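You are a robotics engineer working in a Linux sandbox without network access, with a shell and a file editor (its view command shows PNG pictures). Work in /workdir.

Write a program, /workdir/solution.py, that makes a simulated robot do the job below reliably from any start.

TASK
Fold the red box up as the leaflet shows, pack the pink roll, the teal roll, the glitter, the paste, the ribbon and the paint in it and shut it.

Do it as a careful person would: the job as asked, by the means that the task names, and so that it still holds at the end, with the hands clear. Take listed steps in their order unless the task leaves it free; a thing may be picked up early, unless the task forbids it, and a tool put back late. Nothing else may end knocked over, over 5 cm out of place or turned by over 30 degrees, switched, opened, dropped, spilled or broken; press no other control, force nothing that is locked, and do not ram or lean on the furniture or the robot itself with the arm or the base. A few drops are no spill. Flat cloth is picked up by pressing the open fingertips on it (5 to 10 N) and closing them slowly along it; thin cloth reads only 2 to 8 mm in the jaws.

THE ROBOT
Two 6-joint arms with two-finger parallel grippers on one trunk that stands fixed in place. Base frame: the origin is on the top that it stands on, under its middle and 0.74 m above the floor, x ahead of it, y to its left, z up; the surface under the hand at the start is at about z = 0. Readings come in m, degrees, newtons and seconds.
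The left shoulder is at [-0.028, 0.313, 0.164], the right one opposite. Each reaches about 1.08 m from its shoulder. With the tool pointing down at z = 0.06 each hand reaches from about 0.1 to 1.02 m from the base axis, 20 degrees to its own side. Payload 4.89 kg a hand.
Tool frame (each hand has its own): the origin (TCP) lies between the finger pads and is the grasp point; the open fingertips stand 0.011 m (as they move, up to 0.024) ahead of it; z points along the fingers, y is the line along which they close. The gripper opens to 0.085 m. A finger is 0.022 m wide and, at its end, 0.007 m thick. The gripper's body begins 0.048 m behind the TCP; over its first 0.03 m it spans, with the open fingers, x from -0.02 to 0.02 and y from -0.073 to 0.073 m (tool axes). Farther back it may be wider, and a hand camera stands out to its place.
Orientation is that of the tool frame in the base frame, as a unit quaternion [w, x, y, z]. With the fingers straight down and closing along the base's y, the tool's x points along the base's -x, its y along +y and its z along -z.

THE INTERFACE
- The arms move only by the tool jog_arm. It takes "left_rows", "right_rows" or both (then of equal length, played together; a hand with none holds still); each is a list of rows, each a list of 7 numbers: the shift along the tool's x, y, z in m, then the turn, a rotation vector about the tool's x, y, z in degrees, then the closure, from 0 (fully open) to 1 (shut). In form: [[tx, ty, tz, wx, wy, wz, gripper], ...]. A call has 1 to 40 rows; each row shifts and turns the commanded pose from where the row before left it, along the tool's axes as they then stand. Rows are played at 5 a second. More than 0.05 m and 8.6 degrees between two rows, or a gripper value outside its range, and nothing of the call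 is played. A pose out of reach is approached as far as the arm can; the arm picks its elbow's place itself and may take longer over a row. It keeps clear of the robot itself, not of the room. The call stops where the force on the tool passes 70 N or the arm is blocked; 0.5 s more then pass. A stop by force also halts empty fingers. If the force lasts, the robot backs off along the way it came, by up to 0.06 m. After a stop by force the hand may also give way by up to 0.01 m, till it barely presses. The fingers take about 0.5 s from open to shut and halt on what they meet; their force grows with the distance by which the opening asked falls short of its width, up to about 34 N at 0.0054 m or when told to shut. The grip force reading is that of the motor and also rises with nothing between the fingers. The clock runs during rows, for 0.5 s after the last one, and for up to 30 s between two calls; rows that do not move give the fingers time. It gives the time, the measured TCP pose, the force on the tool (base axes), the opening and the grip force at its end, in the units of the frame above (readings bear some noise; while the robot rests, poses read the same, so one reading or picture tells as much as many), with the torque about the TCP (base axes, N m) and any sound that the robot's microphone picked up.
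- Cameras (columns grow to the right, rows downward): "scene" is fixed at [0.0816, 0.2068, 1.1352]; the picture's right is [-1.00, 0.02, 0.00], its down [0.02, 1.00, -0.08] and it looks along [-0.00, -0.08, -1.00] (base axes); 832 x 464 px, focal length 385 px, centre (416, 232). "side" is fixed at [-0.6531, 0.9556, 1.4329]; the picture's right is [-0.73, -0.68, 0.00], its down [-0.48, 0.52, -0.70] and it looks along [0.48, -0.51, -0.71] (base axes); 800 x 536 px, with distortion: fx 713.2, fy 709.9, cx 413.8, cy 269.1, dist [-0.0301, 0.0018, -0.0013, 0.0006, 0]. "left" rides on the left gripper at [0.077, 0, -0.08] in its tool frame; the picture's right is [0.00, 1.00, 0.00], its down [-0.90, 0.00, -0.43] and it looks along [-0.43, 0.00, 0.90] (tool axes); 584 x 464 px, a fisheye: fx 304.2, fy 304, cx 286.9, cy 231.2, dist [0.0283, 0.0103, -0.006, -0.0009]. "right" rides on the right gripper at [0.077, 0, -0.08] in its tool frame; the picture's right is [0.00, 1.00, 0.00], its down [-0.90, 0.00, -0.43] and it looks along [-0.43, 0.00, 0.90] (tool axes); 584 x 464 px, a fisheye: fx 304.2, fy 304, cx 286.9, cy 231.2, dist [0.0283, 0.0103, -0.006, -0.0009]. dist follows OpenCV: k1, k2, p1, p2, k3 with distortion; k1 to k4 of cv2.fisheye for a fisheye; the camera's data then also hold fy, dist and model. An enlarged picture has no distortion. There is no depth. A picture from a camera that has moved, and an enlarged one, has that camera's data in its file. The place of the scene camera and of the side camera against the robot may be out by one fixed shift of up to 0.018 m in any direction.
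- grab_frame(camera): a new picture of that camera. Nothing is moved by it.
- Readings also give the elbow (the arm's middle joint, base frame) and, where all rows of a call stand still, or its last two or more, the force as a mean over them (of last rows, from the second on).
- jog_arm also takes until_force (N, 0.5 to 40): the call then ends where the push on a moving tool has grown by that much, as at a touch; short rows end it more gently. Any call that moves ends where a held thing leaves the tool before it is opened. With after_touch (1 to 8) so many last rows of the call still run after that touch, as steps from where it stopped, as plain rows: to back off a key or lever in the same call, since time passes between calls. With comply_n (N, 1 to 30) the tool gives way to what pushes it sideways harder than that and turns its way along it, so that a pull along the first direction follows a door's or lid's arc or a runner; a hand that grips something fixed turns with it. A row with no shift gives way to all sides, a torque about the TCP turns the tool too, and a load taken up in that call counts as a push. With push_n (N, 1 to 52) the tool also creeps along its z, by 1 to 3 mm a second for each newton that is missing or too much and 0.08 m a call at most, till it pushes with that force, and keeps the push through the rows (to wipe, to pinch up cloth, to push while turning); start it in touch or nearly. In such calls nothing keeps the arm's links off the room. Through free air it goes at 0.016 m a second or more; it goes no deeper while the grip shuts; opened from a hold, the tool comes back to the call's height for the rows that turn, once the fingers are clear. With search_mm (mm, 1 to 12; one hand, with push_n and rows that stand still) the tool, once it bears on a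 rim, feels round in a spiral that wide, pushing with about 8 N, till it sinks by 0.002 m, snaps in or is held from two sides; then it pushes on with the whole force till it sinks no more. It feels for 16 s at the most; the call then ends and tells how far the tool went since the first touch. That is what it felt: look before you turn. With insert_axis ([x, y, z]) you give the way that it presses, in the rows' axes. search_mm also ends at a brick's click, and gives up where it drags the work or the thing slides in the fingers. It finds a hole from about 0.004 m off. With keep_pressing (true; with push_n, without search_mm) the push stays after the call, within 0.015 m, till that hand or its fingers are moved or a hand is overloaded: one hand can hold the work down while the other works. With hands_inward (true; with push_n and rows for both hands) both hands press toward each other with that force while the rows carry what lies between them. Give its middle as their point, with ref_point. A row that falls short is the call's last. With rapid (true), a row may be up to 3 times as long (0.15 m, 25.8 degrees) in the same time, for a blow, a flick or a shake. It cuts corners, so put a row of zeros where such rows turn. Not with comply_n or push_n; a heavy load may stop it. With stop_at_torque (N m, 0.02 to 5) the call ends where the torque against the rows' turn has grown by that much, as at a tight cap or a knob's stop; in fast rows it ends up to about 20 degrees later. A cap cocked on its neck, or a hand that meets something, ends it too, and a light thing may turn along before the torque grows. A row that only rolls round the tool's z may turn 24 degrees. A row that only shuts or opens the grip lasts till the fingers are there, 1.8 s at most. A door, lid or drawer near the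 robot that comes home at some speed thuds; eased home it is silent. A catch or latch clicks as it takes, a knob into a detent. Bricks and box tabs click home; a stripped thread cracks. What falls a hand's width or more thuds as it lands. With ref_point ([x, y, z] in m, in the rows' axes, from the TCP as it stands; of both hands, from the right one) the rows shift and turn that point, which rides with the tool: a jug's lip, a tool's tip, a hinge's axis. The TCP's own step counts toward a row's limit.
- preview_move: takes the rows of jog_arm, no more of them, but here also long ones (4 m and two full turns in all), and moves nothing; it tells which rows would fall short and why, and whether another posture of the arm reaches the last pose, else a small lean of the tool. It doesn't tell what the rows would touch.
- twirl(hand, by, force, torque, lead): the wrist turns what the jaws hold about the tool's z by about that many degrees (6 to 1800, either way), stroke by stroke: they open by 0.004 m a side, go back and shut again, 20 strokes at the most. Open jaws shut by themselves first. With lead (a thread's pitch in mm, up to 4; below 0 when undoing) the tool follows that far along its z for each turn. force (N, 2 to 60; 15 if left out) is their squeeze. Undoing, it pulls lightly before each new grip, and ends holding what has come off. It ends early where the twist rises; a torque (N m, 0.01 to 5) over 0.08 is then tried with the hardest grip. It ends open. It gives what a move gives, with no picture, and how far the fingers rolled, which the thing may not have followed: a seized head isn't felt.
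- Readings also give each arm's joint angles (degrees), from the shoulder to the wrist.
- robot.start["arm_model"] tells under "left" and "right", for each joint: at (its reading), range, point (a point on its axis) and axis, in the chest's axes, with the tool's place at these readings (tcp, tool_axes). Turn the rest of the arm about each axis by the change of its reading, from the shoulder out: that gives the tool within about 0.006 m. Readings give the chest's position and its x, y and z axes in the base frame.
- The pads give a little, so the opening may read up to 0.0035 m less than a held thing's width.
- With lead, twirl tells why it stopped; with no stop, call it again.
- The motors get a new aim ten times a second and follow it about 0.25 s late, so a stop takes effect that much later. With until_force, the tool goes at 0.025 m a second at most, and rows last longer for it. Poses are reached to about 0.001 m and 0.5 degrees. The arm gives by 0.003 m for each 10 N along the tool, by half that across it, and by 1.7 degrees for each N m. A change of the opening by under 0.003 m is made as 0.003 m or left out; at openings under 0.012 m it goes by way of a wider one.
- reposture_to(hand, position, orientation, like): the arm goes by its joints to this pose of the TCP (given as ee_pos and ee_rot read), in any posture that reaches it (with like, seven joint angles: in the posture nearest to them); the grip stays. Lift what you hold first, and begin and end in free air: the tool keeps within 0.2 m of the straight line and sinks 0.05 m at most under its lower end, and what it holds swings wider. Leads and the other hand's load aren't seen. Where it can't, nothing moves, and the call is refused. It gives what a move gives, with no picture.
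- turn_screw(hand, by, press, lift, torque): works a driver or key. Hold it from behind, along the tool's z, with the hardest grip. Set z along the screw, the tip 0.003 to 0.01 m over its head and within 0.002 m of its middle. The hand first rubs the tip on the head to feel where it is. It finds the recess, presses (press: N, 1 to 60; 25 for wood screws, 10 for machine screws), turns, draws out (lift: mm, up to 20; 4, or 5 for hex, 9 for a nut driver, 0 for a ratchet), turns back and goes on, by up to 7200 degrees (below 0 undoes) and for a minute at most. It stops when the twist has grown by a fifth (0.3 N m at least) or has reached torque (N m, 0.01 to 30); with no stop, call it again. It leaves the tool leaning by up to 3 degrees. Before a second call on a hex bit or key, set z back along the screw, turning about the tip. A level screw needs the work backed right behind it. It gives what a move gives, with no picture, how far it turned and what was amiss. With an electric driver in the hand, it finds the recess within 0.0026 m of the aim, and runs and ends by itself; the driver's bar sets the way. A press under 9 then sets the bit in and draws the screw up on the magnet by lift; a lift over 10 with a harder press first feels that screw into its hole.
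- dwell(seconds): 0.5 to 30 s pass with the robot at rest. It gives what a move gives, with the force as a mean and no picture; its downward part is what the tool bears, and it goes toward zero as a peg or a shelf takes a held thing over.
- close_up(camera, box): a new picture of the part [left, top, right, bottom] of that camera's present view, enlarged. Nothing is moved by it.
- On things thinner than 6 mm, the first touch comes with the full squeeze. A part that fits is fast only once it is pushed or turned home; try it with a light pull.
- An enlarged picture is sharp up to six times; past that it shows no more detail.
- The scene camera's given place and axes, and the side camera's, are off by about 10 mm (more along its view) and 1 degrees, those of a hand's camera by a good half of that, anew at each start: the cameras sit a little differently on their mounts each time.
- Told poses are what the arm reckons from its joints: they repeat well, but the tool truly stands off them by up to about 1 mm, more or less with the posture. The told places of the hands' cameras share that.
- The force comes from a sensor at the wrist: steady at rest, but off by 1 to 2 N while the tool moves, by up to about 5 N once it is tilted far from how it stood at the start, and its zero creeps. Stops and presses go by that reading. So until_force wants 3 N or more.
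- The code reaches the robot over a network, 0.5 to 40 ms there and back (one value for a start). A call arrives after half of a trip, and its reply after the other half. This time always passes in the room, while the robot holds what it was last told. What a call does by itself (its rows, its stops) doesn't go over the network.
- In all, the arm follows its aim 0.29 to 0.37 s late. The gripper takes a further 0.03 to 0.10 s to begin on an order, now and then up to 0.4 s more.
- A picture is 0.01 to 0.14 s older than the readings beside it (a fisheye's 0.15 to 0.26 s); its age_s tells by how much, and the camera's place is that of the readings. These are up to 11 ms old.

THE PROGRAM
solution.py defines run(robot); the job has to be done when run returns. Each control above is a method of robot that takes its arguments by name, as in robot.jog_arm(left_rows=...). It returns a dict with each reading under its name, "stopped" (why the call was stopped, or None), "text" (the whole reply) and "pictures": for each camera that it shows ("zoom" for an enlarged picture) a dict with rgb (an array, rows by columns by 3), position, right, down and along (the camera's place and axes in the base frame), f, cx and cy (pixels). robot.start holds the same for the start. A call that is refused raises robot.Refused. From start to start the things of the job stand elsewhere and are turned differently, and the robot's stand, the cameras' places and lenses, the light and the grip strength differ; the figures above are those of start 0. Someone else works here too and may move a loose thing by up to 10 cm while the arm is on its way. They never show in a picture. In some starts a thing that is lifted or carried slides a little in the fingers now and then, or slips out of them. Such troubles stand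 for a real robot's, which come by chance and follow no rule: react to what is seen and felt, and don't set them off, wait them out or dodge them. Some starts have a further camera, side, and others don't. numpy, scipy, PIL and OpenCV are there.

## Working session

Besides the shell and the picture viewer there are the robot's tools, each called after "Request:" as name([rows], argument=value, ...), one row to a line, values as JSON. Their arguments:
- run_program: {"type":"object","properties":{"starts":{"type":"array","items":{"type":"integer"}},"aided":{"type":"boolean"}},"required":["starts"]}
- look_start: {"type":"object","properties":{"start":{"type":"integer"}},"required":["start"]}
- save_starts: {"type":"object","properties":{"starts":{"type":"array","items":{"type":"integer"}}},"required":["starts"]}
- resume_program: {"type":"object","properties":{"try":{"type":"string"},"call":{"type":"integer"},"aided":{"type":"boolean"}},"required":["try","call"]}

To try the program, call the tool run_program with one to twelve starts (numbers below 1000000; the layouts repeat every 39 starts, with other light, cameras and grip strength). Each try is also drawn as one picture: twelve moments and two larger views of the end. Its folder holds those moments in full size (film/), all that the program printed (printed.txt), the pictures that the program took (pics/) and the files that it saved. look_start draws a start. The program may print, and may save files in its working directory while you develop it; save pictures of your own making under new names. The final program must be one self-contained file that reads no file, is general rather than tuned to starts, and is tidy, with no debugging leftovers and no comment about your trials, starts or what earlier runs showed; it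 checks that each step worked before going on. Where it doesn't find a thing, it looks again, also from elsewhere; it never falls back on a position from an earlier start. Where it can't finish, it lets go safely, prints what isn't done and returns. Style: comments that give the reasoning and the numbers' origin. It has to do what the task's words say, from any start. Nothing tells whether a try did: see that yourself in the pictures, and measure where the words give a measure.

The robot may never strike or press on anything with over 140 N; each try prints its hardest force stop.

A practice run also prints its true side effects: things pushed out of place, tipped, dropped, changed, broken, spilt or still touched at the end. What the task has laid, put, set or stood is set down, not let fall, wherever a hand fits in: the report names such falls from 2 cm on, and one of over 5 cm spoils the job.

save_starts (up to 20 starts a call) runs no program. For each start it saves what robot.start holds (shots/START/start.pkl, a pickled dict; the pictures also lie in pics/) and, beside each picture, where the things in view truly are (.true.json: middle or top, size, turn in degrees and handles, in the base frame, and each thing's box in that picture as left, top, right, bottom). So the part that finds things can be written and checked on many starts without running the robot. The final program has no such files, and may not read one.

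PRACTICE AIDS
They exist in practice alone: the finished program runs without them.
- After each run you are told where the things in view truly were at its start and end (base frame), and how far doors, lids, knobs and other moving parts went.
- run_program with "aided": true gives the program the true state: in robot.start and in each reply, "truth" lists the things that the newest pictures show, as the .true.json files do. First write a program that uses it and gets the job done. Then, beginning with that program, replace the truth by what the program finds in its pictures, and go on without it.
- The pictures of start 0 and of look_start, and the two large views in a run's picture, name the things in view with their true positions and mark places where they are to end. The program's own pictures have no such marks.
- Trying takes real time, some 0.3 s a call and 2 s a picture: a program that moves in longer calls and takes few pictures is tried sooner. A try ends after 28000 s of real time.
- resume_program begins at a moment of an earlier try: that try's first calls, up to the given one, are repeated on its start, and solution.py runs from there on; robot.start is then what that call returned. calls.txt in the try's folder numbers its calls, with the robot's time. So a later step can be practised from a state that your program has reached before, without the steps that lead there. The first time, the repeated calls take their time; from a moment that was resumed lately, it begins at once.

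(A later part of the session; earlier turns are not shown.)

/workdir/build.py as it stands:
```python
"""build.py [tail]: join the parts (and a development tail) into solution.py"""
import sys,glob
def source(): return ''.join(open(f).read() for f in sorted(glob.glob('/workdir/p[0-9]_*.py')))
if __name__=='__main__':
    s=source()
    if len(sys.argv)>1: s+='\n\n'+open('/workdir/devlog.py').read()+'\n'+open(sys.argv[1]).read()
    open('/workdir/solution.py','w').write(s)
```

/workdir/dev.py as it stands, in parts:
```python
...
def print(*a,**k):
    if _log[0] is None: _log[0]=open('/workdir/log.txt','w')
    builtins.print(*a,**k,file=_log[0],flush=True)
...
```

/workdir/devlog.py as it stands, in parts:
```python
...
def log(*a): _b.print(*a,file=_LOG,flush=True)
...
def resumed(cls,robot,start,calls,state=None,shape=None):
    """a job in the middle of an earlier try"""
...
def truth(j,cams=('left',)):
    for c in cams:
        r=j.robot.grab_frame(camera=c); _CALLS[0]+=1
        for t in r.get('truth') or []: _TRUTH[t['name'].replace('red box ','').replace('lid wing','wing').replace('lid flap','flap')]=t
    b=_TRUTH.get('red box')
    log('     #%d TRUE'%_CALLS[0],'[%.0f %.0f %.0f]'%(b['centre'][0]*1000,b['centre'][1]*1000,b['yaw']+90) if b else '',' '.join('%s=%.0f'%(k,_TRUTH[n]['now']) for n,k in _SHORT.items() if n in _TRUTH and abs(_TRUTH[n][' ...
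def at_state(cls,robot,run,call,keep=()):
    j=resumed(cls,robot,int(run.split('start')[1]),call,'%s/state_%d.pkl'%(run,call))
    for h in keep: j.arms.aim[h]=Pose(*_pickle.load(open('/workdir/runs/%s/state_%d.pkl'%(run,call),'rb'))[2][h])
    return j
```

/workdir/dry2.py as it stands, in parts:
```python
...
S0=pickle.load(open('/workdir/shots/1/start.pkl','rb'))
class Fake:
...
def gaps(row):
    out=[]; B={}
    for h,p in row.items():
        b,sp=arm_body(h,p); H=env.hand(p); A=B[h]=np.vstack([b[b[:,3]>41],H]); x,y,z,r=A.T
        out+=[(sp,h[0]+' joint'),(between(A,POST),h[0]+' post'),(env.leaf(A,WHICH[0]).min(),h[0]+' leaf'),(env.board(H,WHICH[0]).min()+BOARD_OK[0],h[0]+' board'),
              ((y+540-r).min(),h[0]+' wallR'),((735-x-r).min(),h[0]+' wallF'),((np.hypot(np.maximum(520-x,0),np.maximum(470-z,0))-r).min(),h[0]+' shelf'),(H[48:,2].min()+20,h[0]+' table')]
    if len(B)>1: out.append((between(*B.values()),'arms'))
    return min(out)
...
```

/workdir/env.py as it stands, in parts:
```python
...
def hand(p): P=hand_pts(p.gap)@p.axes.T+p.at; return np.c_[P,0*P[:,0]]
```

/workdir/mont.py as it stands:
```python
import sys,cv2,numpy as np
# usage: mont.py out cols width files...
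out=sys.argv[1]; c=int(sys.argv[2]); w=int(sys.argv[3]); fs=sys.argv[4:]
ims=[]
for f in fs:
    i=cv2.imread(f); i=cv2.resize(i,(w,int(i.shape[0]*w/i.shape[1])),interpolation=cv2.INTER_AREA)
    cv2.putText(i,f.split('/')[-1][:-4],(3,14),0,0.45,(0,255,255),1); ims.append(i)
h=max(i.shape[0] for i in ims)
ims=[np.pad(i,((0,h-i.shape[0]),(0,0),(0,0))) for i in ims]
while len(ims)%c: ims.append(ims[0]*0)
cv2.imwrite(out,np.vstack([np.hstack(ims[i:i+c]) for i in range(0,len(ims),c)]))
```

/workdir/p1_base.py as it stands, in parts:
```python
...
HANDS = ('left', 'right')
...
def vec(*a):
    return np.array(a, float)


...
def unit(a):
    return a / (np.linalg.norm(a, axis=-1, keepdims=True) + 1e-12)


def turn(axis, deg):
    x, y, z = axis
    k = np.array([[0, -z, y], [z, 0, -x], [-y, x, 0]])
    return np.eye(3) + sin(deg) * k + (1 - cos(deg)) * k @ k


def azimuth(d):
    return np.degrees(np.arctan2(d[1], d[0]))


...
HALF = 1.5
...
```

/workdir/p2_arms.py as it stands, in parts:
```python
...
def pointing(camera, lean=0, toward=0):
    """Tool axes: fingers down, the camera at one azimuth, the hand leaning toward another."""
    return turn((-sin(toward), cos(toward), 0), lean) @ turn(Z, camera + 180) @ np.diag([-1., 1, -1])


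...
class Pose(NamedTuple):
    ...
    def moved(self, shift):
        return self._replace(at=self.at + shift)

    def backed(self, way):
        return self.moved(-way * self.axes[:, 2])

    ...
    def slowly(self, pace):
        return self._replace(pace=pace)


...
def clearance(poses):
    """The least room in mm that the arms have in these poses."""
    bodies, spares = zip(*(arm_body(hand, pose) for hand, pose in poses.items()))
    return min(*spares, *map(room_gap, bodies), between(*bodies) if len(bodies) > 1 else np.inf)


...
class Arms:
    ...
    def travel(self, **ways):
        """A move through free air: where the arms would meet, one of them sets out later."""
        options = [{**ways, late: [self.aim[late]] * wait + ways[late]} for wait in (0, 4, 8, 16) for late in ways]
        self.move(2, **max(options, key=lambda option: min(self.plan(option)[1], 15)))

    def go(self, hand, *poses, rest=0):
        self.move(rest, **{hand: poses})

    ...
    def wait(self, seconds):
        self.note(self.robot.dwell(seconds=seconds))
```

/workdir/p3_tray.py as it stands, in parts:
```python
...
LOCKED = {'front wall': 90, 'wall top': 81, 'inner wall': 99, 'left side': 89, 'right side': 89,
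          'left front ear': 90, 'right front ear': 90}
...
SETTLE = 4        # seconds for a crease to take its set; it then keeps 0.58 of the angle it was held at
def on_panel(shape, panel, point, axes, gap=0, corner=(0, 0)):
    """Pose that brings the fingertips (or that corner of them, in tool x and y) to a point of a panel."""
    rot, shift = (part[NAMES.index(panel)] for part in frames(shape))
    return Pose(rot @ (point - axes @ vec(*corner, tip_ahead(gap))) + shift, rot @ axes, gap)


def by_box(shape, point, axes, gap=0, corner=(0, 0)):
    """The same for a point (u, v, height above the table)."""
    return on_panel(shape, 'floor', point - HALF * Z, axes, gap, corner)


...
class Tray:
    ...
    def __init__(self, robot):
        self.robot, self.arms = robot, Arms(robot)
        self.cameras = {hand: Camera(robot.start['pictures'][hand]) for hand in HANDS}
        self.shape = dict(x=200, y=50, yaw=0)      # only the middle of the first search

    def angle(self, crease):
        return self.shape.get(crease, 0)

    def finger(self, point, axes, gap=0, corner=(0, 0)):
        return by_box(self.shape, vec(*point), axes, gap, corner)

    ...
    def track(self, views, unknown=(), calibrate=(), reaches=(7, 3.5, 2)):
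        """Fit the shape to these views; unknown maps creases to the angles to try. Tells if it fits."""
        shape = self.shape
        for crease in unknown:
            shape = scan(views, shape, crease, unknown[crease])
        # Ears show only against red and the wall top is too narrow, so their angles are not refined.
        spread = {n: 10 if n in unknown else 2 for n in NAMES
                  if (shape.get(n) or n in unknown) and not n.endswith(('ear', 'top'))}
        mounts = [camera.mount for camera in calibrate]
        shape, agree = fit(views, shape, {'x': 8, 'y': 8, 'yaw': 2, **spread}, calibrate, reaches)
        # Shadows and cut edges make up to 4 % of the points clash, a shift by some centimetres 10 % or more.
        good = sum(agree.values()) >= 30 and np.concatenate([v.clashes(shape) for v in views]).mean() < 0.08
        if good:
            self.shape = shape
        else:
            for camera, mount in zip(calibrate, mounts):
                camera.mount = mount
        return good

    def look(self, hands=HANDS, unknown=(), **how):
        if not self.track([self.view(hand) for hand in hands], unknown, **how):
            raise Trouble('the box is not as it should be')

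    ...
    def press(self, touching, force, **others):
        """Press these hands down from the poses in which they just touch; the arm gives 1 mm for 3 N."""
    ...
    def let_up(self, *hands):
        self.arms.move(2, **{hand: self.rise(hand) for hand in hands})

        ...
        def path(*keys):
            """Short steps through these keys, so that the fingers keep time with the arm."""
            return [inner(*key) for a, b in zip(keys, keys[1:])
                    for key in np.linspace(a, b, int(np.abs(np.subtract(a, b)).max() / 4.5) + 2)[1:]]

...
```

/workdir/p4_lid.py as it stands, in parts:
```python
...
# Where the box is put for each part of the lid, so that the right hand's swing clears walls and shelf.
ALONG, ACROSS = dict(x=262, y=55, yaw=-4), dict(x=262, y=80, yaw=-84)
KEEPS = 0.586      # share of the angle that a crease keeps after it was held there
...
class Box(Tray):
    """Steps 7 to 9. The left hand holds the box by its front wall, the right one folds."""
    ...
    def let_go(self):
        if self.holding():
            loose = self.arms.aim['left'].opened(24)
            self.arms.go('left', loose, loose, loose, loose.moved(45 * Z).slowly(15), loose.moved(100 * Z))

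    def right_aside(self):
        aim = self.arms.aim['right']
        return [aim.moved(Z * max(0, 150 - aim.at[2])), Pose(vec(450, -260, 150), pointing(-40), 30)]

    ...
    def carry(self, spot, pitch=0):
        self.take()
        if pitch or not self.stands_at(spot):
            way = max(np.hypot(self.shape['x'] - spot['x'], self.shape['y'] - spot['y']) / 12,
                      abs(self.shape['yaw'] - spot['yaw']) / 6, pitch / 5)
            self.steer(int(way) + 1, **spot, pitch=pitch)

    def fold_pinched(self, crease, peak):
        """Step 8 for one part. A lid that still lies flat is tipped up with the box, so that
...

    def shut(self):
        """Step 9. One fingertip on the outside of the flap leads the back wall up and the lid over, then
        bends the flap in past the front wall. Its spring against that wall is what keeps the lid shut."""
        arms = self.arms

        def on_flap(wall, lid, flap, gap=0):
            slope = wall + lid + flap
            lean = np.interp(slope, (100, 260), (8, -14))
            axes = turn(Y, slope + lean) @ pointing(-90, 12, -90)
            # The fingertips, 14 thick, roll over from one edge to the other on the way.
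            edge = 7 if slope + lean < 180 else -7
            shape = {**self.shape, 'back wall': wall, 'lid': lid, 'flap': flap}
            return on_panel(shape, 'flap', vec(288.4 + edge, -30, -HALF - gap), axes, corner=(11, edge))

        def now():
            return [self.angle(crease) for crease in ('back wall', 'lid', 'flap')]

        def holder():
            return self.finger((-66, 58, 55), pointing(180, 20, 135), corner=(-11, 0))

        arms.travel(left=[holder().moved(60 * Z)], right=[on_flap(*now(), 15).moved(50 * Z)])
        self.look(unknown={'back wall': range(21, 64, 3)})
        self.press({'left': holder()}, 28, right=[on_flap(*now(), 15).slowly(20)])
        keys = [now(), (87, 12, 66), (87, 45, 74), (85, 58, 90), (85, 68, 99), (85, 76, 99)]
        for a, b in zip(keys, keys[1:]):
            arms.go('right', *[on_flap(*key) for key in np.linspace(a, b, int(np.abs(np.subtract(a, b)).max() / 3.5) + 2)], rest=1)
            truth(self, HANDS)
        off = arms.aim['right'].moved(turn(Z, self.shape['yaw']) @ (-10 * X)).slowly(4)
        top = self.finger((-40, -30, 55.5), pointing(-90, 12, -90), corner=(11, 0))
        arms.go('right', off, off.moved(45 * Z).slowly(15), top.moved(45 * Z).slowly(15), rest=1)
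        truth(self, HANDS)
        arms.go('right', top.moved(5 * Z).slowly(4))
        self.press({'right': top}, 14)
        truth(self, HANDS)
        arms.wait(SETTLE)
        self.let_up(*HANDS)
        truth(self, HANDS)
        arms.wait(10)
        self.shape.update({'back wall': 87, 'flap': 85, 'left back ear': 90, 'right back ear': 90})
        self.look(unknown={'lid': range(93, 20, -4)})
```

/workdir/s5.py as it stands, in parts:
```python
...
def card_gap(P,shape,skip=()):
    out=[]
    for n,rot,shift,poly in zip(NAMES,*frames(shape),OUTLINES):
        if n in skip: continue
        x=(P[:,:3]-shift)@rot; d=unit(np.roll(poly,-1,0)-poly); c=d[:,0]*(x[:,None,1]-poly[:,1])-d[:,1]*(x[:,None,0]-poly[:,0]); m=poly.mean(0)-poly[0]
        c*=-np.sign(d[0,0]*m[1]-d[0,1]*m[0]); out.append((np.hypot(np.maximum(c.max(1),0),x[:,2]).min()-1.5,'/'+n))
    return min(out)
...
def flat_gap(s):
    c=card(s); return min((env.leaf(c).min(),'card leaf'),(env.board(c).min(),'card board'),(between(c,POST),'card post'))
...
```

View /workdir/start0/pics/000_side.png

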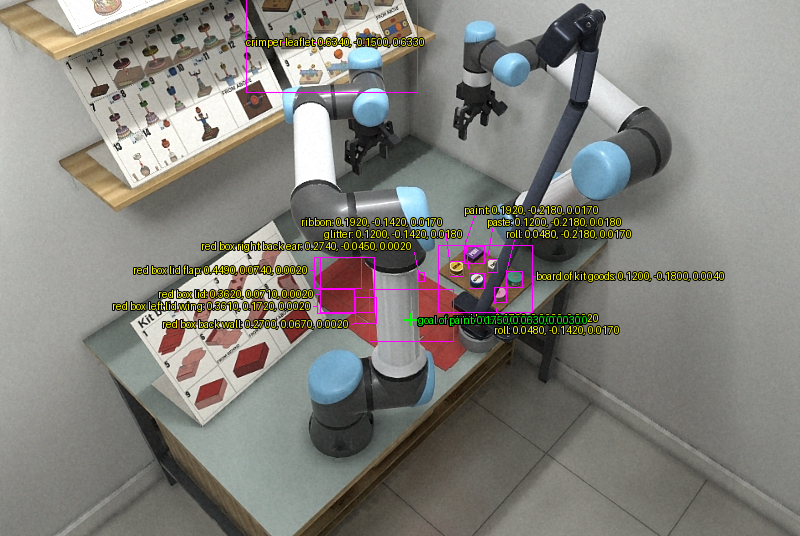

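```bash
cd /workdir && cat > s7.py <<'E'
from s5 import *
import time
BASE={**T,'left wing':84,'right wing':84}
def on_flap(shape,key,v,side,a,b,gap=0,s=27):
    shape={**shape,**dict(zip(('back wall','lid','flap'),key))}; slope=sum(key)
    z=turn(Y,slope+np.interp(slope,(100,260),(a,b)))@turn(X,side)@-Z
    y=unit(np.cross(z,Z))
    return on_panel(shape,'flap',vec(255.4+s,v,-HALF-gap),np.c_[np.cross(y,z),y,z],corner=(11,0)),shape
KEYS=[(36,3,58),(60,7,62),(87,15,66),(87,25,70),(87,45,74),(85,58,90),(85,68,99),(85,78,97)]
def items(b,v,side,a,bb,hv,hcam,hlean,htow):
    sh={**BASE,**b}; L=by_box(sh,vec(-68,hv,55),pointing(hcam,hlean,htow),corner=(-9,0))
    for k in (KEYS[0],KEYS[-1],*KEYS[1:-1]):
        p,s=on_flap(sh,k,v,side,a,bb); yield k,s,{'left':L,'right':p},1
    p,s=on_flap(sh,KEYS[0],v,side,a,bb,12); yield 'hover',s,{'left':L.moved(50*Z),'right':p.backed(30)},0
def ev(b,*a,floor_=-99,show=False):
    w=(99,'')
    for tag,s,row,touch in items(b,*a):
        g=gaps(row); H=env.hand(row['right']); HL=env.hand(row['left'])
        far=np.linalg.norm(H[:,:3]-row['right'].at-23.7*row['right'].axes[:,2],axis=1)>26
        c=card_gap(H[far],s); cl=card_gap(HL,s,('wall top','front wall','inner wall','left front ear')); f=flat_gap(s); gd=clearance(row)
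        r=min((round(g[0]),g[1]),(round(c[0]*2+8),'r'+c[1]),(round(cl[0]*2+8),'l'+cl[1]),(round(f[0]+3),f[1]),(round(gd+10),'guard'))
        if show: print(tag,azimuth(row['right'].axes[:,0]).round(),round(g[0]),g[1],round(c[0]),c[1],round(cl[0]),cl[1],round(f[0]),f[1],round(gd))
        w=min(w,(*r,str(tag)))
        if w[0]<floor_: break
    return w
if __name__=='__main__':
    rng=np.random.default_rng(int(sys.argv[1])); res=[]; t=time.time()
    while time.time()-t<100:
        b=dict(x=rng.integers(235,275),y=rng.integers(35,80),yaw=rng.integers(-35,-3))
        a=(rng.integers(-45,-15),rng.integers(15,45),rng.integers(12,30),rng.integers(-25,-8),rng.integers(25,62),rng.integers(130,200),rng.integers(5,25),rng.integers(100,190))
        w=ev(b,*a,floor_=10)
        if w[0]>=10: res.append((w,*map(int,(*b.values(),*a))))
    print(len(res))
    for x in sorted(res,key=lambda x:-x[0][0])[:12]: print(x)
E
python3 -c "
from s7 import *
ev(dict(x=255,y=55,yaw=-20),-30,28,18,-14,45,170,12,150,show=True)
"; nproc; for i in 1 2 3; do OMP_NUM_THREADS=1 python3 s7.py $i > /tmp/s7_$i.txt & done; wait; cat /tmp/s7_*.txt
```

```text
(36, 3, 58) 171.0 33 l joint 6 /flap 29 /left side 56 card board 33
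(85, 78, 97) -31.0 15 arms 5 /flap 6 /flap 56 card board 9
(60, 7, 62) -174.0 33 l joint 12 /flap 29 /left side 56 card board 33
(87, 15, 66) -130.0 11 r wallR 17 /flap 29 /left side 56 card board 11
(87, 25, 70) -102.0 9 r wallR 17 /flap 29 /left side 56 card board 9
(87, 45, 74) -64.0 28 arms 15 /flap 12 /flap 56 card board 28
(85, 58, 90) -42.0 23 arms 11 /flap 11 /flap 56 card board 31
(85, 68, 99) -34.0 16 arms 7 /flap 8 /flap 56 card board 26
hover 171.0 28 r shelf 33 /flap 56 /left side 56 card board 28
2
124
((19, 'l/flap', '(85, 78, 97)'), 271, 78, -22, -30, 41, 22, -21, 48, 171, 11, 122)
((18, 'r wallR', '(87, 15, 66)'), 262, 59, -26, -29, 26, 27, -13, 45, 177, 18, 114)
((17, 'l/flap', '(85, 58, 90)'), 271, 79, -13, -35, 30, 22, -24, 28, 164, 16, 119)
((17, 'r/flap', '(85, 78, 97)'), 253, 69, -8, -36, 31, 26, -12, 43, 173, 8, 102)
((16, 'arms', '(85, 58, 90)'), 253, 72, -13, -24, 32, 18, -21, 41, 170, 12, 113)
((16, 'r/flap', '(85, 78, 97)'), 271, 47, -32, -17, 26, 16, -10, 51, 180, 24, 106)
((16, 'r wallR', '(87, 15, 66)'), 264, 67, -24, -42, 24, 20, -12, 38, 164, 15, 113)
((16, 'r/flap', '(36, 3, 58)'), 268, 79, -5, -43, 39, 15, -18, 44, 188, 19, 165)
((16, 'l/flap', '(85, 78, 97)'), 268, 60, -23, -26, 23, 19, -16, 52, 160, 15, 109)
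((16, 'l/flap', '(85, 78, 97)'), 268, 65, -12, -42, 27, 15, -11, 57, 150, 16, 167)
((16, 'arms', '(85, 68, 99)'), 271, 65, -14, -34, 42, 25, -22, 32, 162, 7, 160)
((16, 'l/flap', '(87, 45, 74)'), 258, 76, -18, -29, 37, 17, -11, 43, 162, 5, 147)
121
((19, 'l/flap', '(85, 78, 97)'), 272, 58, -4, -16, 44, 27, -21, 55, 165, 20, 164)
((19, 'r/flap', '(85, 78, 97)'), 259, 64, -5, -25, 43, 25, -21, 56, 192, 15, 163)
((18, 'l joint', '(36, 3, 58)'), 268, 60, -7, -31, 38, 24, -17, 45, 189, 23, 163)
((18, 'l/flap', '(85, 78, 97)'), 256, 76, -6, -44, 41, 27, -18, 30, 168, 6, 133)
((17, 'r/flap', '(85, 78, 97)'), 271, 76, -32, -28, 29, 22, -11, 47, 172, 12, 101)
((17, 'r/flap', '(36, 3, 58)'), 259, 76, -5, -24, 35, 16, -16, 60, 181, 10, 137)
((17, 'r wallR', '(87, 25, 70)'), 253, 73, -13, -34, 35, 27, -14, 45, 168, 12, 131)
((17, 'l/flap', '(87, 45, 74)'), 271, 61, -10, -31, 29, 20, -12, 41, 192, 15, 124)
((17, 'l/flap', '(87, 45, 74)'), 265, 75, -16, -45, 22, 24, -12, 58, 186, 11, 120)
((17, 'r/flap', '(85, 78, 97)'), 273, 74, -4, -36, 43, 23, -16, 42, 175, 15, 184)
((16, 'r/flap', '(36, 3, 58)'), 263, 72, -13, -27, 35, 14, -13, 31, 171, 17, 111)
((16, 'l joint', '(36, 3, 58)'), 244, 79, -4, -42, 44, 22, -15, 33, 188, 24, 164)
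111
((17, 'r/flap', '(36, 3, 58)'), 270, 71, -14, -32, 31, 15, -16, 43, 176, 14, 129)
((17, 'l/flap', '(85, 78, 97)'), 272, 66, -33, -34, 25, 15, -12, 60, 157, 15, 141)
((17, 'r wallR', '(87, 25, 70)'), 248, 77, -12, -40, 27, 14, -11, 59, 168, 10, 151)
((17, 'r/flap', '(85, 78, 97)'), 266, 70, -15, -30, 44, 25, -17, 34, 178, 16, 124)
((17, 'l/flap', '(85, 78, 97)'), 271, 67, -29, -27, 35, 28, -15, 50, 155, 10, 172)
((17, 'r joint', '(85, 78, 97)'), 257, 55, -4, -34, 44, 26, -17, 45, 163, 12, 184)
((17, 'l/flap', '(85, 78, 97)'), 237, 69, -4, -29, 31, 26, -18, 50, 161, 12, 127)
((17, 'l/flap', '(85, 78, 97)'), 267, 53, -12, -25, 29, 26, -11, 54, 165, 8, 118)
((17, 'l joint', '(36, 3, 58)'), 271, 65, -29, -22, 30, 27, -17, 46, 171, 19, 123)
((16, 'r wallR', '(87, 15, 66)'), 266, 42, -35, -36, 16, 28, -9, 61, 184, 17, 133)
((16, 'r/flap', '(85, 78, 97)'), 267, 74, -5, -25, 34, 23, -11, 47, 175, 15, 118)
((16, 'r/flap', '(36, 3, 58)'), 271, 70, -18, -38, 31, 13, -20, 52, 171, 6, 141)
```

```bash
cd /workdir && python3 - <<'E'
import re
s=open('p4_lid.py').read()
i=s.index('    def shut(self):')
s=s[:i]+'''    def shut(self):
        """Step 9. One fingertip on the outside of the flap leads the back wall up and the lid over, then
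        bends the flap in past the front wall. Its spring against that wall is what keeps the lid shut."""
        arms = self.arms

        def on_flap(wall, lid, flap, gap=0):
            """The finger leans and twists so that the same edge of its tip stays on the flap."""
            slope = wall + lid + flap
            z = turn(Y, slope + np.interp(slope, (100, 260), (24, -16))) @ turn(X, 36) @ -Z
            y = unit(np.cross(z, Z))
            shape = {**self.shape, 'back wall': wall, 'lid': lid, 'flap': flap}
            return on_panel(shape, 'flap', vec(282, -32, -HALF - gap), np.c_[np.cross(y, z), y, z], corner=(11, 0))

        def now():
            return [self.angle(crease) for crease in ('back wall', 'lid', 'flap')]

        def holder():
            return self.finger((-68, 48, 55), pointing(172, 12, 140), corner=(-9, 0))

        arms.travel(left=[holder().moved(50 * Z)], right=[on_flap(*now(), 12).backed(40)])
        self.look(unknown={'back wall': range(21, 64, 3)})
        self.press({'left': holder()}, 28, right=[on_flap(*now(), 12).slowly(15)])
        keys = [now(), (87, 15, 66), (87, 45, 74), (85, 58, 90), (85, 68, 99), (85, 78, 97)]
        for a, b in zip(keys, keys[1:]):
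            arms.go('right', *[on_flap(*key) for key in np.linspace(a, b, int(np.abs(np.subtract(a, b)).max() / 3.5) + 2)], rest=1)
            truth(self, HANDS)
        off = arms.aim['right'].moved(turn(Z, self.shape['yaw']) @ (-10 * X)).slowly(4)
        top = self.finger((-40, -30, 55.5), pointing(-30, 25, -100), corner=(8, 0))
        arms.go('right', off, off.moved(45 * Z).slowly(15), top.moved(45 * Z).slowly(15), rest=1)
        truth(self, HANDS)
        arms.go('right', top.moved(5 * Z).slowly(4))
        self.press({'right': top}, 14)
        truth(self, HANDS)
        arms.wait(SETTLE)
        self.let_up(*HANDS)
        truth(self, HANDS)
        arms.wait(10)
        self.shape.update({'back wall': 87, 'flap': 85, 'left back ear': 90, 'right back ear': 90})
        self.look(unknown={'lid': range(93, 20, -4)})
'''
s=s.replace("dict(x=262, y=55, yaw=-4)","dict(x=262, y=62, yaw=-8)")
open('p4_lid.py','w').write(s)
s=open('p3_tray.py').read()
s=s.replace("""        self.shape = dict(x=200, y=50, yaw=0)      # only the middle of the first search
""","""        self.shape = dict(x=200, y=50, yaw=0)      # only the middle of the first search
        self.locked = False
""")
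s=s.replace("""                  if (shape.get(n) or n in unknown) and not n.endswith(('ear', 'top'))}""","""                  if (shape.get(n) or n in unknown) and not n.endswith(('ear', 'top')) and not (self.locked and n in LOCKED)}""")
open('p3_tray.py','w').write(s)
E
cat > t3.py <<'E'
def run(robot):
    j=at_state(Box,robot,'043_start35',197,['left']); arms=j.arms
    j.shape.update(LOCKED); j.locked=True
    try:
        j.fold_pinched('flap',100)
        arms.travel(right=j.right_aside()); j.carry(ALONG); j.let_go()
        j.shut()
    except Trouble as t:
        log('TROUBLE',t); print('TROUBLE',t); truth(j,HANDS)
E
python3 -c "
from s7 import *
ev(dict(x=262,y=62,yaw=-8),-32,36,24,-16,48,172,12,140,show=True)
"
cat > /tmp/c.py <<'E'
import sys,os; sys.path.insert(0,'/workdir'); os.chdir('/workdir')
from dry3 import *
g=Box.shut.__globals__; g['truth']=lambda *a:None
r=Fake(S0); j=J[0]=Box(r); j.shape=dict(T,x=279,y=51,yaw=-7)
j.arms.aim={'left':j.finger((-67.5,5,106),pointing(90)),'right':j.finger((35,25,106),pointing(0,22,0))}
Arms.wait=lambda s,t:None
j.fold_pinched('right wing',150); j.fold_pinched('left wing',150); j.fold_pinched('flap',100); j.shape['flap']=58
j.arms.travel(right=j.right_aside()); j.carry(ALONG); j.let_go()
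j.shut()
E
B=36 python3 /tmp/c.py; python3 build.py t3.py
```

```text
(36, 3, 58) -172.0 34 l joint 7 /flap 27 /left side 64 card board 34
(85, 78, 97) -21.0 32 arms 5 /flap 6 /flap 64 card board 27
(60, 7, 62) -156.0 34 l joint 12 /flap 27 /left side 64 card board 34
(87, 15, 66) -113.0 26 r wallR 15 /flap 27 /left side 64 card board 26
(87, 25, 70) -89.0 18 r wallR 15 /flap 27 /left side 64 card board 18
(87, 45, 74) -55.0 24 r wallR 13 /flap 12 /flap 64 card board 24
(85, 58, 90) -33.0 29 arms 10 /flap 12 /flap 64 card board 34
(85, 68, 99) -24.0 31 arms 7 /flap 8 /flap 64 card board 34
hover -172.0 53 r shelf 32 /flap 55 /left side 64 card board 53
fold_pinched           897 rows  9 guard  45 |  50 arms     @0 | r 70/right side@3
take                   858 rows  2 guard  51 |  51 r shelf  @0 | l 55/inner wall@0 r 185/right wing@0
take                   861 rows  5 guard  51 |  45 l table  @4 | l -1/wall top@4
steer<carry            890 rows  6 guard  38 |  37 l post   @5 | r 115/right wing@5 c 32card leaf@5
fold_pinched           903 rows 20 guard  26 |  26 r wallR  @15 | r 30/right wing@19
fold_pinched           905 rows  6 guard  37 |  28 r wallR  @0 | r -1/right wing@5
steer<fold_pinched     907 rows  6 guard  34 |  42 l table  @0 | 
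steer<fold_pinched     908 rows 10 guard  44 |  44 r wallR  @9 | 
steer<fold_pinched     910 rows  5 guard  51 |  45 l table  @0 | 
steer<fold_pinched     911 rows 20 guard  33 |  31 r shelf  @18 | 
steer<fold_pinched     913 rows  9 guard  32 |  31 r shelf  @1 | 
fold_pinched           915 rows  6 guard  51 |  45 l table  @0 | r 6/right wing@3
fold_pinched           897 rows 19 guard  51 |  45 l table  @0 | r 30/right wing@2
steer<carry            890 rows 13 guard  44 |  34 l leaf   @9 | r 80/flap@4 c 33card board@9
fold_pinched           903 rows 22 guard  31 |  31 r shelf  @3 | r 30/left wing@21
fold_pinched           905 rows  6 guard  44 |  38 l leaf   @0 | r -1/left wing@5
steer<fold_pinched     911 rows 20 guard  33 |  33 r wallR  @16 | 
steer<fold_pinched     913 rows  9 guard  33 |  33 r wallR  @2 | 
fold_pinched           915 rows  6 guard  44 |  38 l leaf   @0 | r 6/left wing@3
fold_pinched           903 rows 17 guard  41 |  38 l leaf   @0 | r 6/flap@13
fold_pinched           905 rows  6 guard  44 |  38 l leaf   @0 | r -1/flap@5
steer<fold_pinched     911 rows 20 guard  44 |  38 l leaf   @0 | 
steer<fold_pinched     913 rows  9 guard  44 |  38 l leaf   @0 | 
fold_pinched           915 rows  6 guard  13 |  13 r shelf  @5 | r 6/flap@3
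<module>               8 rows 24 guard  15 |  13 r shelf  @0 | r 8/flap@7
steer<carry            890 rows 13 guard  45 |  34 l leaf   @2 | r 89/right wing@6 c 33card board@2
let_go                 868 rows  8 guard  51 |  45 l table  @0 | l 7/front wall@4
shut                   937 rows 22 guard  20 |  20 r shelf  @8 | l 48/wall top@11 r 25/flap@19
shut                   939 rows  6 guard  33 |  33 l joint  @5 | r 11/flap@2 l 0/inner wall@5
shut                   942 rows 16 guard  25 |  25 r wallR  @15 | r 0/flap@0
shut                   942 rows 10 guard  16 |  16 r wallR  @5 | r 85/inner wall@9
shut                   942 rows  6 guard  28 |  24 r wallR  @0 | r 54/inner wall@5
shut                   942 rows  4 guard  33 |  28 arms     @0 | r 28/inner wall@3
shut                   942 rows  4 guard  27 |  30 arms     @0 | r 5/wall top@3
shut                   946 rows 11 guard  25 |  23 arms     @7 | r 5/wall top@0
shut                   948 rows 10 guard  33 |  33 l joint  @0 | r 7/inner wall@9
shut                   949 rows  5 guard  33 |  33 l joint  @0 | r 4/wall top@4
shut                   952 rows  3 guard  36 |  36 l joint  @0 | l 5/inner wall@0 r 8/inner wall@0
```

Request:
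resume_program(try="043_start35", call=197, aided=true)

```text
start 35: the program ran to its end; ended at 441 s after 42 calls; force stops 0; side effects: kit box roll is still touched; picture: runs/045_start35/film.png
truly, at the start (base frame, m): red box middle [0.16, 0.096, 0.002], turned -93.0 degrees; roll middle [0.047, -0.147, 0.017], turned -88.0 degrees; red box inside top [0.162, 0.096, 0.003], turned -93.0 degrees; roll middle [0.049, -0.223, 0.017], turned -88.0 degrees; glitter middle [0.119, -0.145, 0.018], turned -88.0 degrees; paste middle [0.121, -0.221, 0.018], turned -88.0 degrees; ribbon middle [0.191, -0.142, 0.017], turned -88.0 degrees; paint middle [0.193, -0.218, 0.017], turned -88.0 degrees; red box right lid wing middle [0.347, -0.015, 0.002], turned to 0.0 degrees (shut 90.0, open 0.0); red box lid flap middle [0.436, 0.082, 0.002], turned to 0.0 degrees (shut 90.0, open 0.0); red box lid middle [0.349, 0.086, 0.002], turned to 0.0 degrees (shut 90.0, open 0.0); red box right back ear middle [0.251, -0.021, 0.002], turned to 0.0 degrees (shut 90.0, open 0.0); red box back wall middle [0.257, 0.091, 0.002], turned to -0.0 degrees (shut 90.0, open 0.0); red box left lid wing middle [0.358, 0.187, 0.002], turned to 0.0 degrees (shut 90.0, open 0.0); red box right side middle [0.154, -0.016, 0.002], turned to -0.0 degrees (shut 90.0, open 0.0); red box left back ear middle [0.263, 0.203, 0.002], turned to 0.0 degrees (shut 90.0, open 0.0)
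truly, at the end (base frame, m): red box middle [0.263, 0.061, 0.002], turned -99.0 degrees; roll middle [0.047, -0.147, 0.017], turned -88.0 degrees; red box inside top [0.264, 0.06, 0.003], turned -99.0 degrees; roll middle [0.049, -0.223, 0.017], turned -88.0 degrees; glitter middle [0.119, -0.145, 0.018], turned -88.0 degrees; paste middle [0.121, -0.221, 0.018], turned -88.0 degrees; ribbon middle [0.191, -0.142, 0.017], turned -88.0 degrees; paint middle [0.193, -0.218, 0.017], turned -88.0 degrees; red box wall top middle [0.196, 0.071, 0.053], turned to 76.6 degrees (shut 90.0, open 0.0); red box right front ear middle [0.187, 0.014, 0.028], turned to 90.4 degrees (shut 90.0, open 0.0); red box inner wall middle [0.199, 0.07, 0.029], turned to 102.3 degrees (shut 90.0, open 0.0); red box front wall middle [0.192, 0.071, 0.027], turned to 90.5 degrees (shut 90.0, open 0.0); red box right side middle [0.249, -0.026, 0.027], turned to 88.7 degrees (shut 90.0, open 0.0); red box left side middle [0.276, 0.147, 0.027], turned to 88.7 degrees (shut 90.0, open 0.0); red box right back ear middle [0.324, -0.008, 0.028], turned to 84.9 degrees (shut 90.0, open 0.0); red box back wall middle [0.352, 0.047, 0.019], turned to 41.4 degrees (shut 90.0, open 0.0)
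truly, parts that move: red box right lid wing turns from 90 (shut) to 0 (open) degrees: 0 at the start, -0.1 to 147 on the way, 84.9 at the end; red box lid flap turns from 90 (shut) to 0 (open) degrees: 0 at the start, -15.8 to 99.2 on the way, 99.2 at the end; red box lid turns from 90 (shut) to 0 (open) degrees: 0 at the start, -1 to 73.1 on the way, 73.1 at the end; red box right back ear turns from 90 (shut) to 0 (open) degrees: 0 at the start, 0 to 84.9 on the way, 84.9 at the end; red box back wall turns from 90 (shut) to 0 (open) degrees: -0 at the start, -1.9 to 41.4 on the way, 41.4 at the end; red box left lid wing turns from 90 (shut) to 0 (open) degrees: 0 at the start, 0 to 146.1 on the way, 87 at the end; red box right side turns from 90 (shut) to 0 (open) degrees: -0 at the start, -0 to 88.8 on the way, 88.7 at the end; red box left back ear turns from 90 (shut) to 0 (open) degrees: 0 at the start, 0 to 84.9 on the way, 84.9 at the end
TROUBLE the card is not under the finger
```

```bash
cd /workdir && cat runs/$(ls runs | tail -1)/log.txt
```

```text
#198 376s fold_pinched:903 l(-66.4 2.7 19.7) F(0.4 0.6 -0.3) w9.6 | r(268.2 -2.3 143.2) F(1.3 1.3 2.2) w29.9  
  #200 LOOK fold_pinched:904 ok 93 0.06 262.2 82.6 -83.9 [262 82 -84] Ls=89[89] Rs=89[89] Rb=80 Lb=80 Rf=90 Lf=90[90] F=90[90] T=81[78] I=99[102] B=36 Lid=0[3] Fl=0[-4] Rw=85 Lw=85
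#201 380s fold_pinched:905 l(-67.8 0.8 19.7) F(0.8 0.2 -0.5) w9.6 | r(239.7 -39.9 124.9) F(0.6 1.3 2.1) w3.2  
#202 385s fold_pinched:911 l(-67.8 0.6 19.7) F(0.7 -0.8 -0.1) w9.6 | r(193.9 -39.3 135.6) F(0.2 1.3 2.5) w3.2  
#203 389s fold_pinched:912 l(-67.7 0.7 19.8) F(1.0 -0.5 -0.3) w9.6 | r(194.1 -39.2 135.5) F(0.1 1.2 2.3) w3.2  
#204 392s fold_pinched:913 l(-67.5 0.8 19.8) F(0.8 0.2 0.1) w9.6 | r(195.7 -39.3 155.6) F(-0.0 0.7 0.7) w3.2  
#205 394s fold_pinched:915 l(-67.7 0.9 19.8) F(0.5 0.3 -0.3) w9.6 | r(190.1 -8.1 182.7) F(0.9 -0.6 1.2) w15.9  
  #207 LOOK fold_pinched:916 ok 94 0.00 262.5 82.7 -83.8 [262 82 -84] Ls=89[89] Rs=89[89] Rb=80 Lb=80 Rf=90[90] Lf=90[90] F=90[90] T=81[78] I=99[102] B=39 Lid=0[6] Fl=66[55] Rw=82 Lw=85
#208 402s run:1037 l(-67.6 0.7 19.8) F(0.1 0.4 0.0) w9.6 | r(361.2 150.3 126.2) F(-1.2 0.2 -0.4) w29.9  
#209 406s carry:890 l(3.4 -68.5 19.5) F(-0.0 0.6 0.0) w9.6 | r(361.2 150.3 126.3) F(-1.1 0.2 -0.2) w29.9  
#210 408s let_go:868 l(-67.8 0.9 120.5) F(0.3 0.0 -0.5) w24.4 | r(231.7 -292.7 126.3) F(-0.4 1.1 -0.3) w29.9  
#211 414s shut:937 l(-76.9 49.5 103.9) F(0.4 -0.5 0.4) w0.0 | r(243.5 -51.6 173.7) F(0.2 -0.6 0.0) w0.0  
  #213 LOOK shut:938 ok 199 0.02 263.1 60.1 -8.8 [262 61 -9] Ls=89[89] Rs=89 Rb=80 Lb=80 Rf=90[90] Lf=90[90] F=90[90] T=81[77] I=99[102] B=41 Lid=0[5] Fl=66[55] Rw=81[85] Lw=86
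#214 417s press:633 l(-75.8 49.2 53.3) F(-3.4 4.3 22.1) w0.0 | r(226.8 -28.5 149.8) F(0.4 -0.4 0.1) w0.0  
#215 421s shut:942 l(-75.7 49.0 53.3) F(-2.9 4.1 21.7) w0.0 | r(23.8 -23.5 196.4) F(0.9 -0.2 0.6) w0.0  
     #217 TRUE [262 61 -9] Ls=89 Rf=90 F=90 T=77 I=102 Lid=16 Fl=70 Rw=85
#218 424s shut:942 l(-75.6 48.9 53.3) F(-3.1 3.5 21.7) w0.0 | r(-45.9 -25.2 146.9) F(-0.5 -0.4 1.2) w0.0  
     #220 TRUE [262 61 -9] Ls=89 F=90 T=77 I=102 Lid=37 Fl=84 Rw=85 Lw=84
#221 426s shut:942 l(-75.6 48.9 53.3) F(-2.5 3.4 21.7) w0.0 | r(-57.5 -28.0 114.9) F(-0.4 0.3 2.3) w0.0  
     #223 TRUE [262 61 -9] Ls=89 F=90 T=77 I=102 Lid=54 Fl=93 Rw=86 Lw=86
#224 428s shut:942 l(-75.6 48.8 53.3) F(-2.4 2.8 21.6) w0.0 | r(-63.2 -29.6 88.5) F(-1.3 0.1 1.0) w0.0  
     #226 TRUE [262 61 -9] Ls=89 Rf=90 F=90 T=77 I=102 Fl=98 Rw=87 Lw=87
#227 430s shut:942 l(-75.5 48.8 53.3) F(-2.4 3.1 21.7) w0.0 | r(-68.2 -29.8 65.7) F(-1.6 0.2 0.9) w0.0  
     #229 TRUE [262 61 -9] Rf=90 F=90 T=77 I=102 Lid=73 Fl=99 Rw=87 Lw=87
#230 433s shut:946 l(-75.5 48.7 53.3) F(-2.0 2.7 21.5) w0.0 | r(-47.0 -26.6 102.2) F(0.1 0.2 0.0) w0.0  
     #232 TRUE [262 61 -9] Ls=89 Rs=89 Rb=85 Lb=85 Rf=90 F=90 T=77 I=102 Rw=85
#233 436s shut:948 l(-75.4 48.7 53.3) F(-2.2 2.3 21.1) w0.0 | r(-46.9 -26.3 62.2) F(-0.8 0.5 -0.3) w0.0  
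#234 437s press:633 l(-75.4 48.7 53.3) F(-1.8 2.5 21.3) w0.0 | r(-46.8 -26.6 53.3) F(0.3 0.1 -0.1) w0.0  
#235 439s press:640 l(-75.4 48.6 53.3) F(-1.8 2.2 21.4) w0.0 | r(-46.9 -26.6 50.2) F(0.3 0.5 -1.1) w0.0  
#236 440s press:640 l(-75.4 48.6 53.3) F(-1.4 2.0 21.3) w0.0 | r(-47.0 -26.6 47.5) F(0.1 0.6 -0.6) w0.0  
#237 441s press:640 l(-75.4 48.6 53.3) F(-1.3 2.1 21.4) w0.0 | r(-47.0 -26.4 44.3) F(0.3 0.3 -0.8) w0.0  
TROUBLE the card is not under the finger
     #239 TRUE [263 61 -9] Ls=89 Rs=89 Rb=85 Rf=90 F=90 T=77 I=102 B=41
```

```bash
cd /workdir && ls runs/045_start35/pics | head -40; cd runs/045_start35/pics; python3 /workdir/mont.py /tmp/m.png 3 584 $(ls *.png | sed -n '9,20p')
```

```text
239_right.json
239_right.png
242_left.json
242_left.png
243_right.json
243_right.png
249_left.json
249_left.png
250_right.json
250_right.png
256_left.json
256_left.png
257_right.json
257_right.png
260_left.json
260_left.png
261_right.json
261_right.png
264_left.json
264_left.png
265_right.json
265_right.png
267_left.json
267_left.png
268_right.json
268_right.png
270_left.json
270_left.png
271_right.json
271_right.png
273_left.json
273_left.png
274_right.json
274_right.png
276_left.json
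276_left.png
277_right.json
277_right.png
283_left.json
283_left.png
```

View /tmp/m.png

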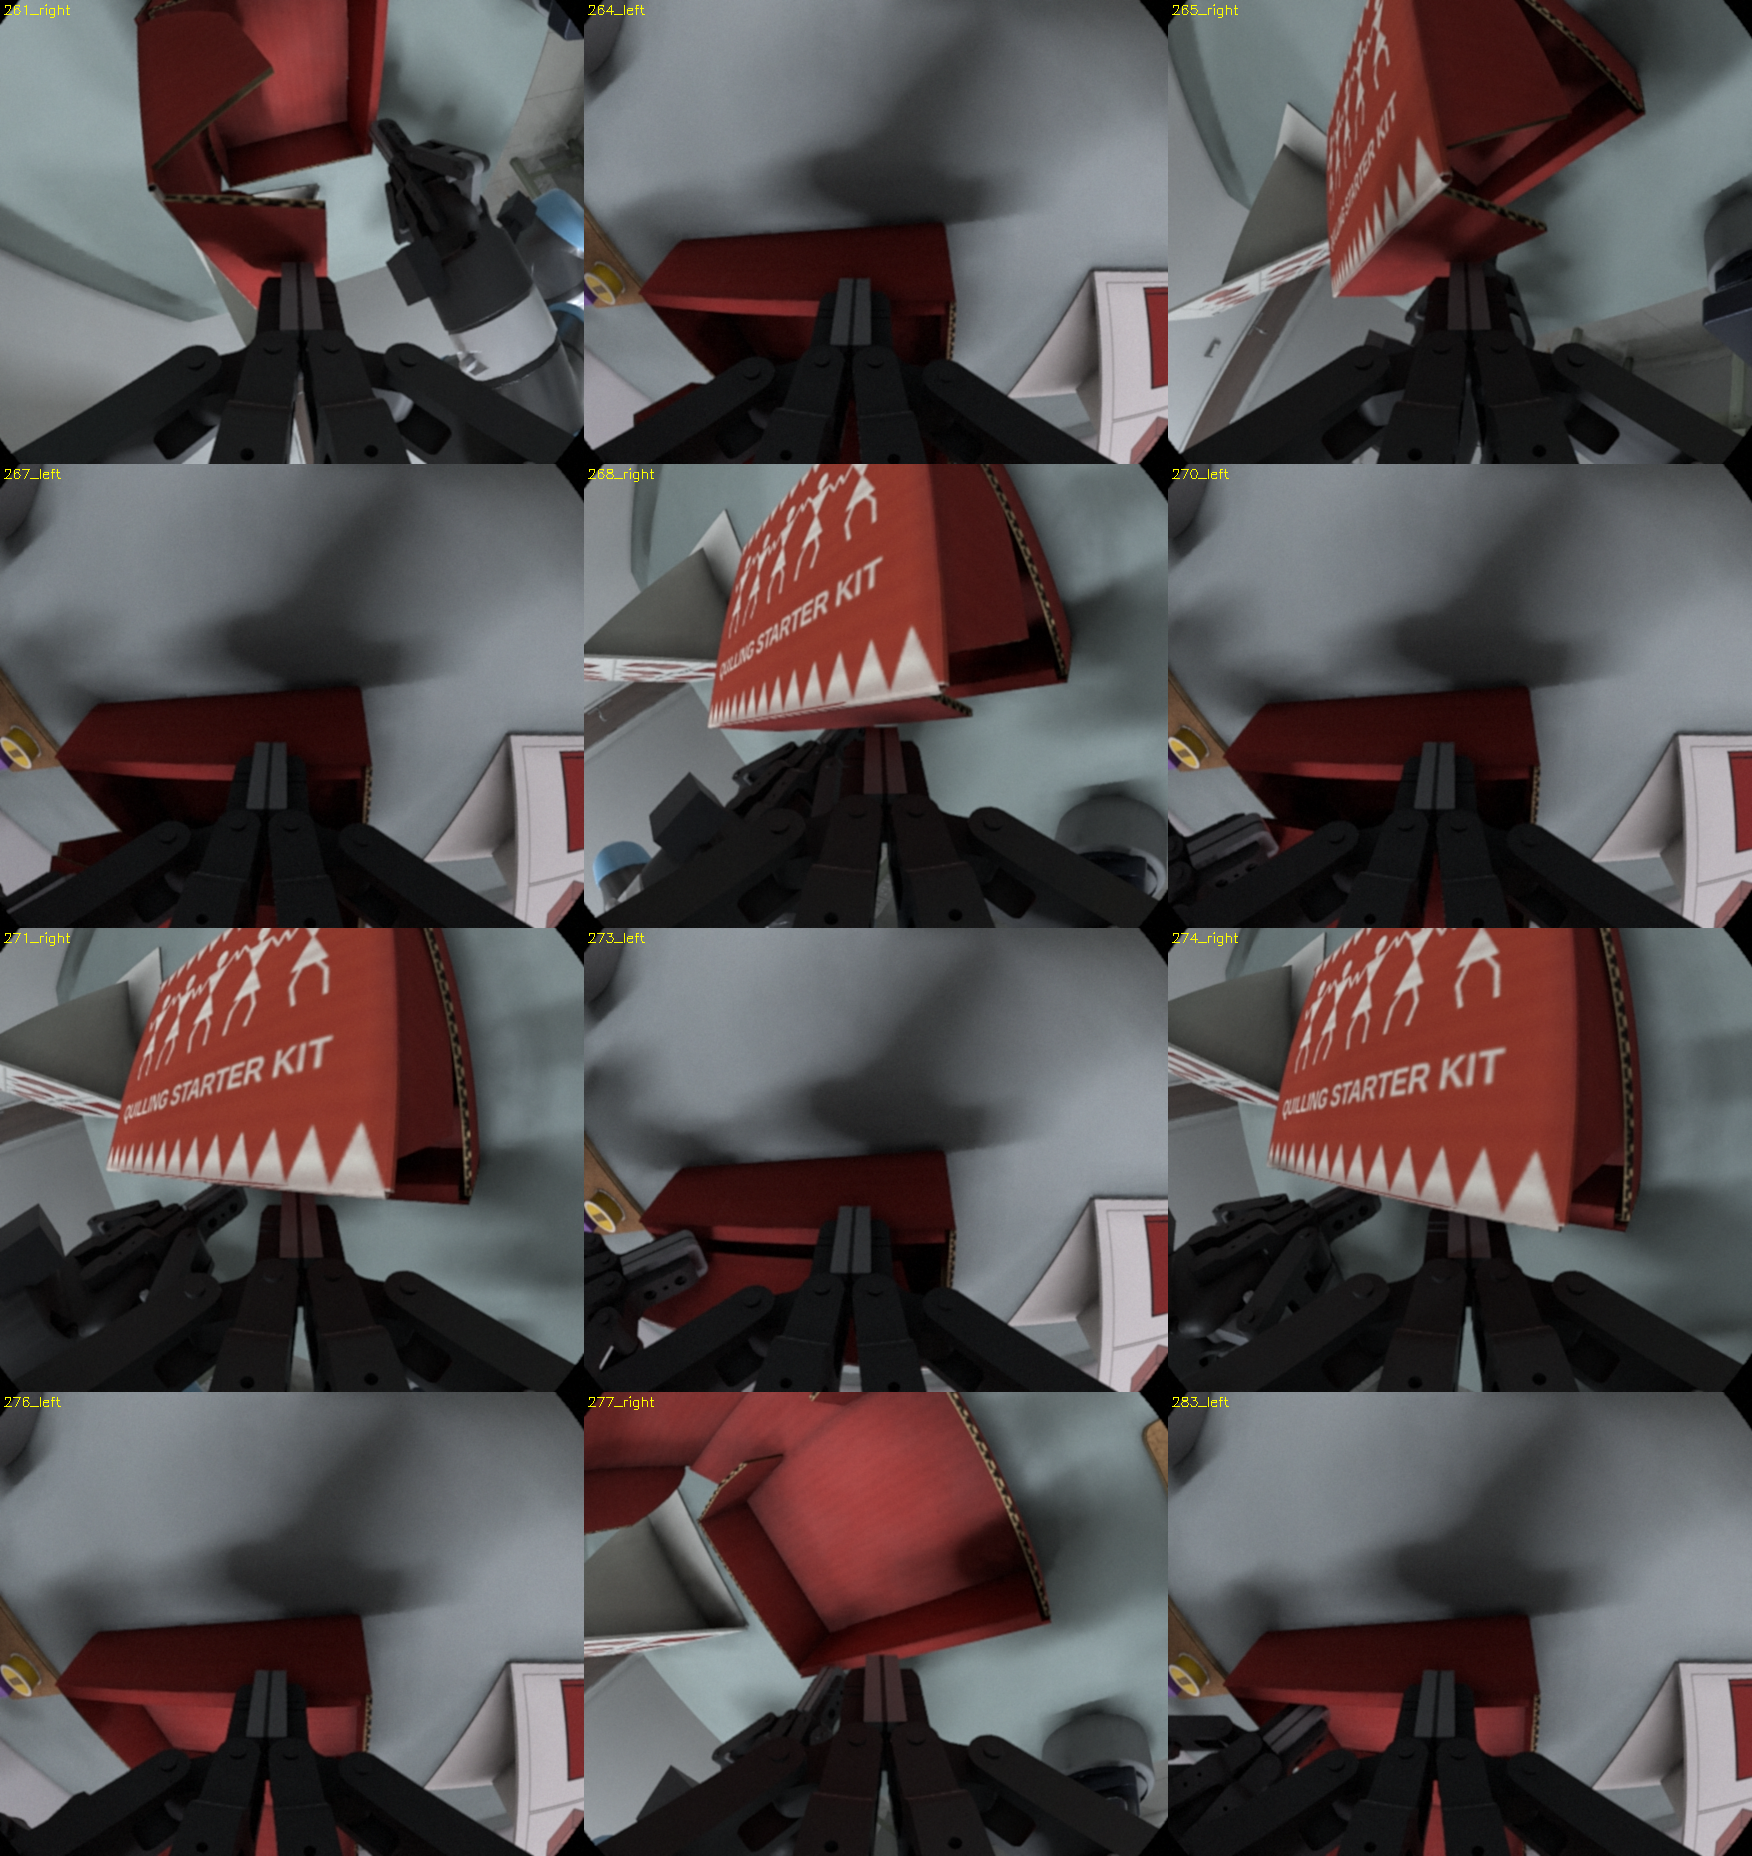

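```bash
cd /workdir && python3 - <<'E'
s=open('p4_lid.py').read()
s=s.replace("vec(282, -32, -HALF - gap)","vec(271, -32, -HALF - gap)")
s=s.replace("self.look(unknown={'back wall': range(21, 64, 3)})\n        self.press({'left'","self.look(unknown={'back wall': range(21, 64, 3), 'lid': range(0, 12, 4), 'flap': range(40, 75, 5)})\n        self.press({'left'")
s=s.replace("keys = [now(), (87, 15, 66), (87, 45, 74), (85, 58, 90), (85, 68, 99), (85, 78, 97)]","keys = [now(), (88, 15, 66), (88, 45, 78), (86, 60, 92), (86, 70, 100), (86, 83, 96)]")
open('p4_lid.py','w').write(s)
E
cat > t3.py <<'E'
def run(robot):
    j=resumed(Box,robot,35,211,'045_start35/state_213.pkl'); arms=j.arms
    j.locked=True
    try:
        j.shut()
    except Trouble as t:
        log('TROUBLE',t); print('TROUBLE',t); truth(j,HANDS)
E
B=36 python3 /tmp/c.py | tail -11; python3 build.py t3.py
```

```text
shut                   937 rows 22 guard  25 |  25 r shelf  @8 | l 48/wall top@11 r 24/flap@19
shut                   939 rows  6 guard  33 |  33 l joint  @5 | r 11/flap@2 l 0/inner wall@5
shut                   942 rows 16 guard  29 |  29 r wallR  @15 | r 0/flap@1
shut                   942 rows 10 guard  18 |  18 r wallR  @6 | r 89/inner wall@9
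shut                   942 rows  6 guard  28 |  24 r wallR  @0 | r 56/inner wall@5
shut                   942 rows  4 guard  33 |  29 arms     @0 | r 31/inner wall@3
shut                   942 rows  5 guard  25 |  30 arms     @0 | r 2/wall top@4
shut                   946 rows 11 guard  24 |  24 arms     @7 | r 2/front wall@0
shut                   948 rows 10 guard  33 |  33 l joint  @0 | r 7/inner wall@9
shut                   949 rows  5 guard  33 |  33 l joint  @0 | r 4/wall top@4
shut                   952 rows  3 guard  36 |  36 l joint  @0 | l 5/inner wall@0 r 8/inner wall@0
```

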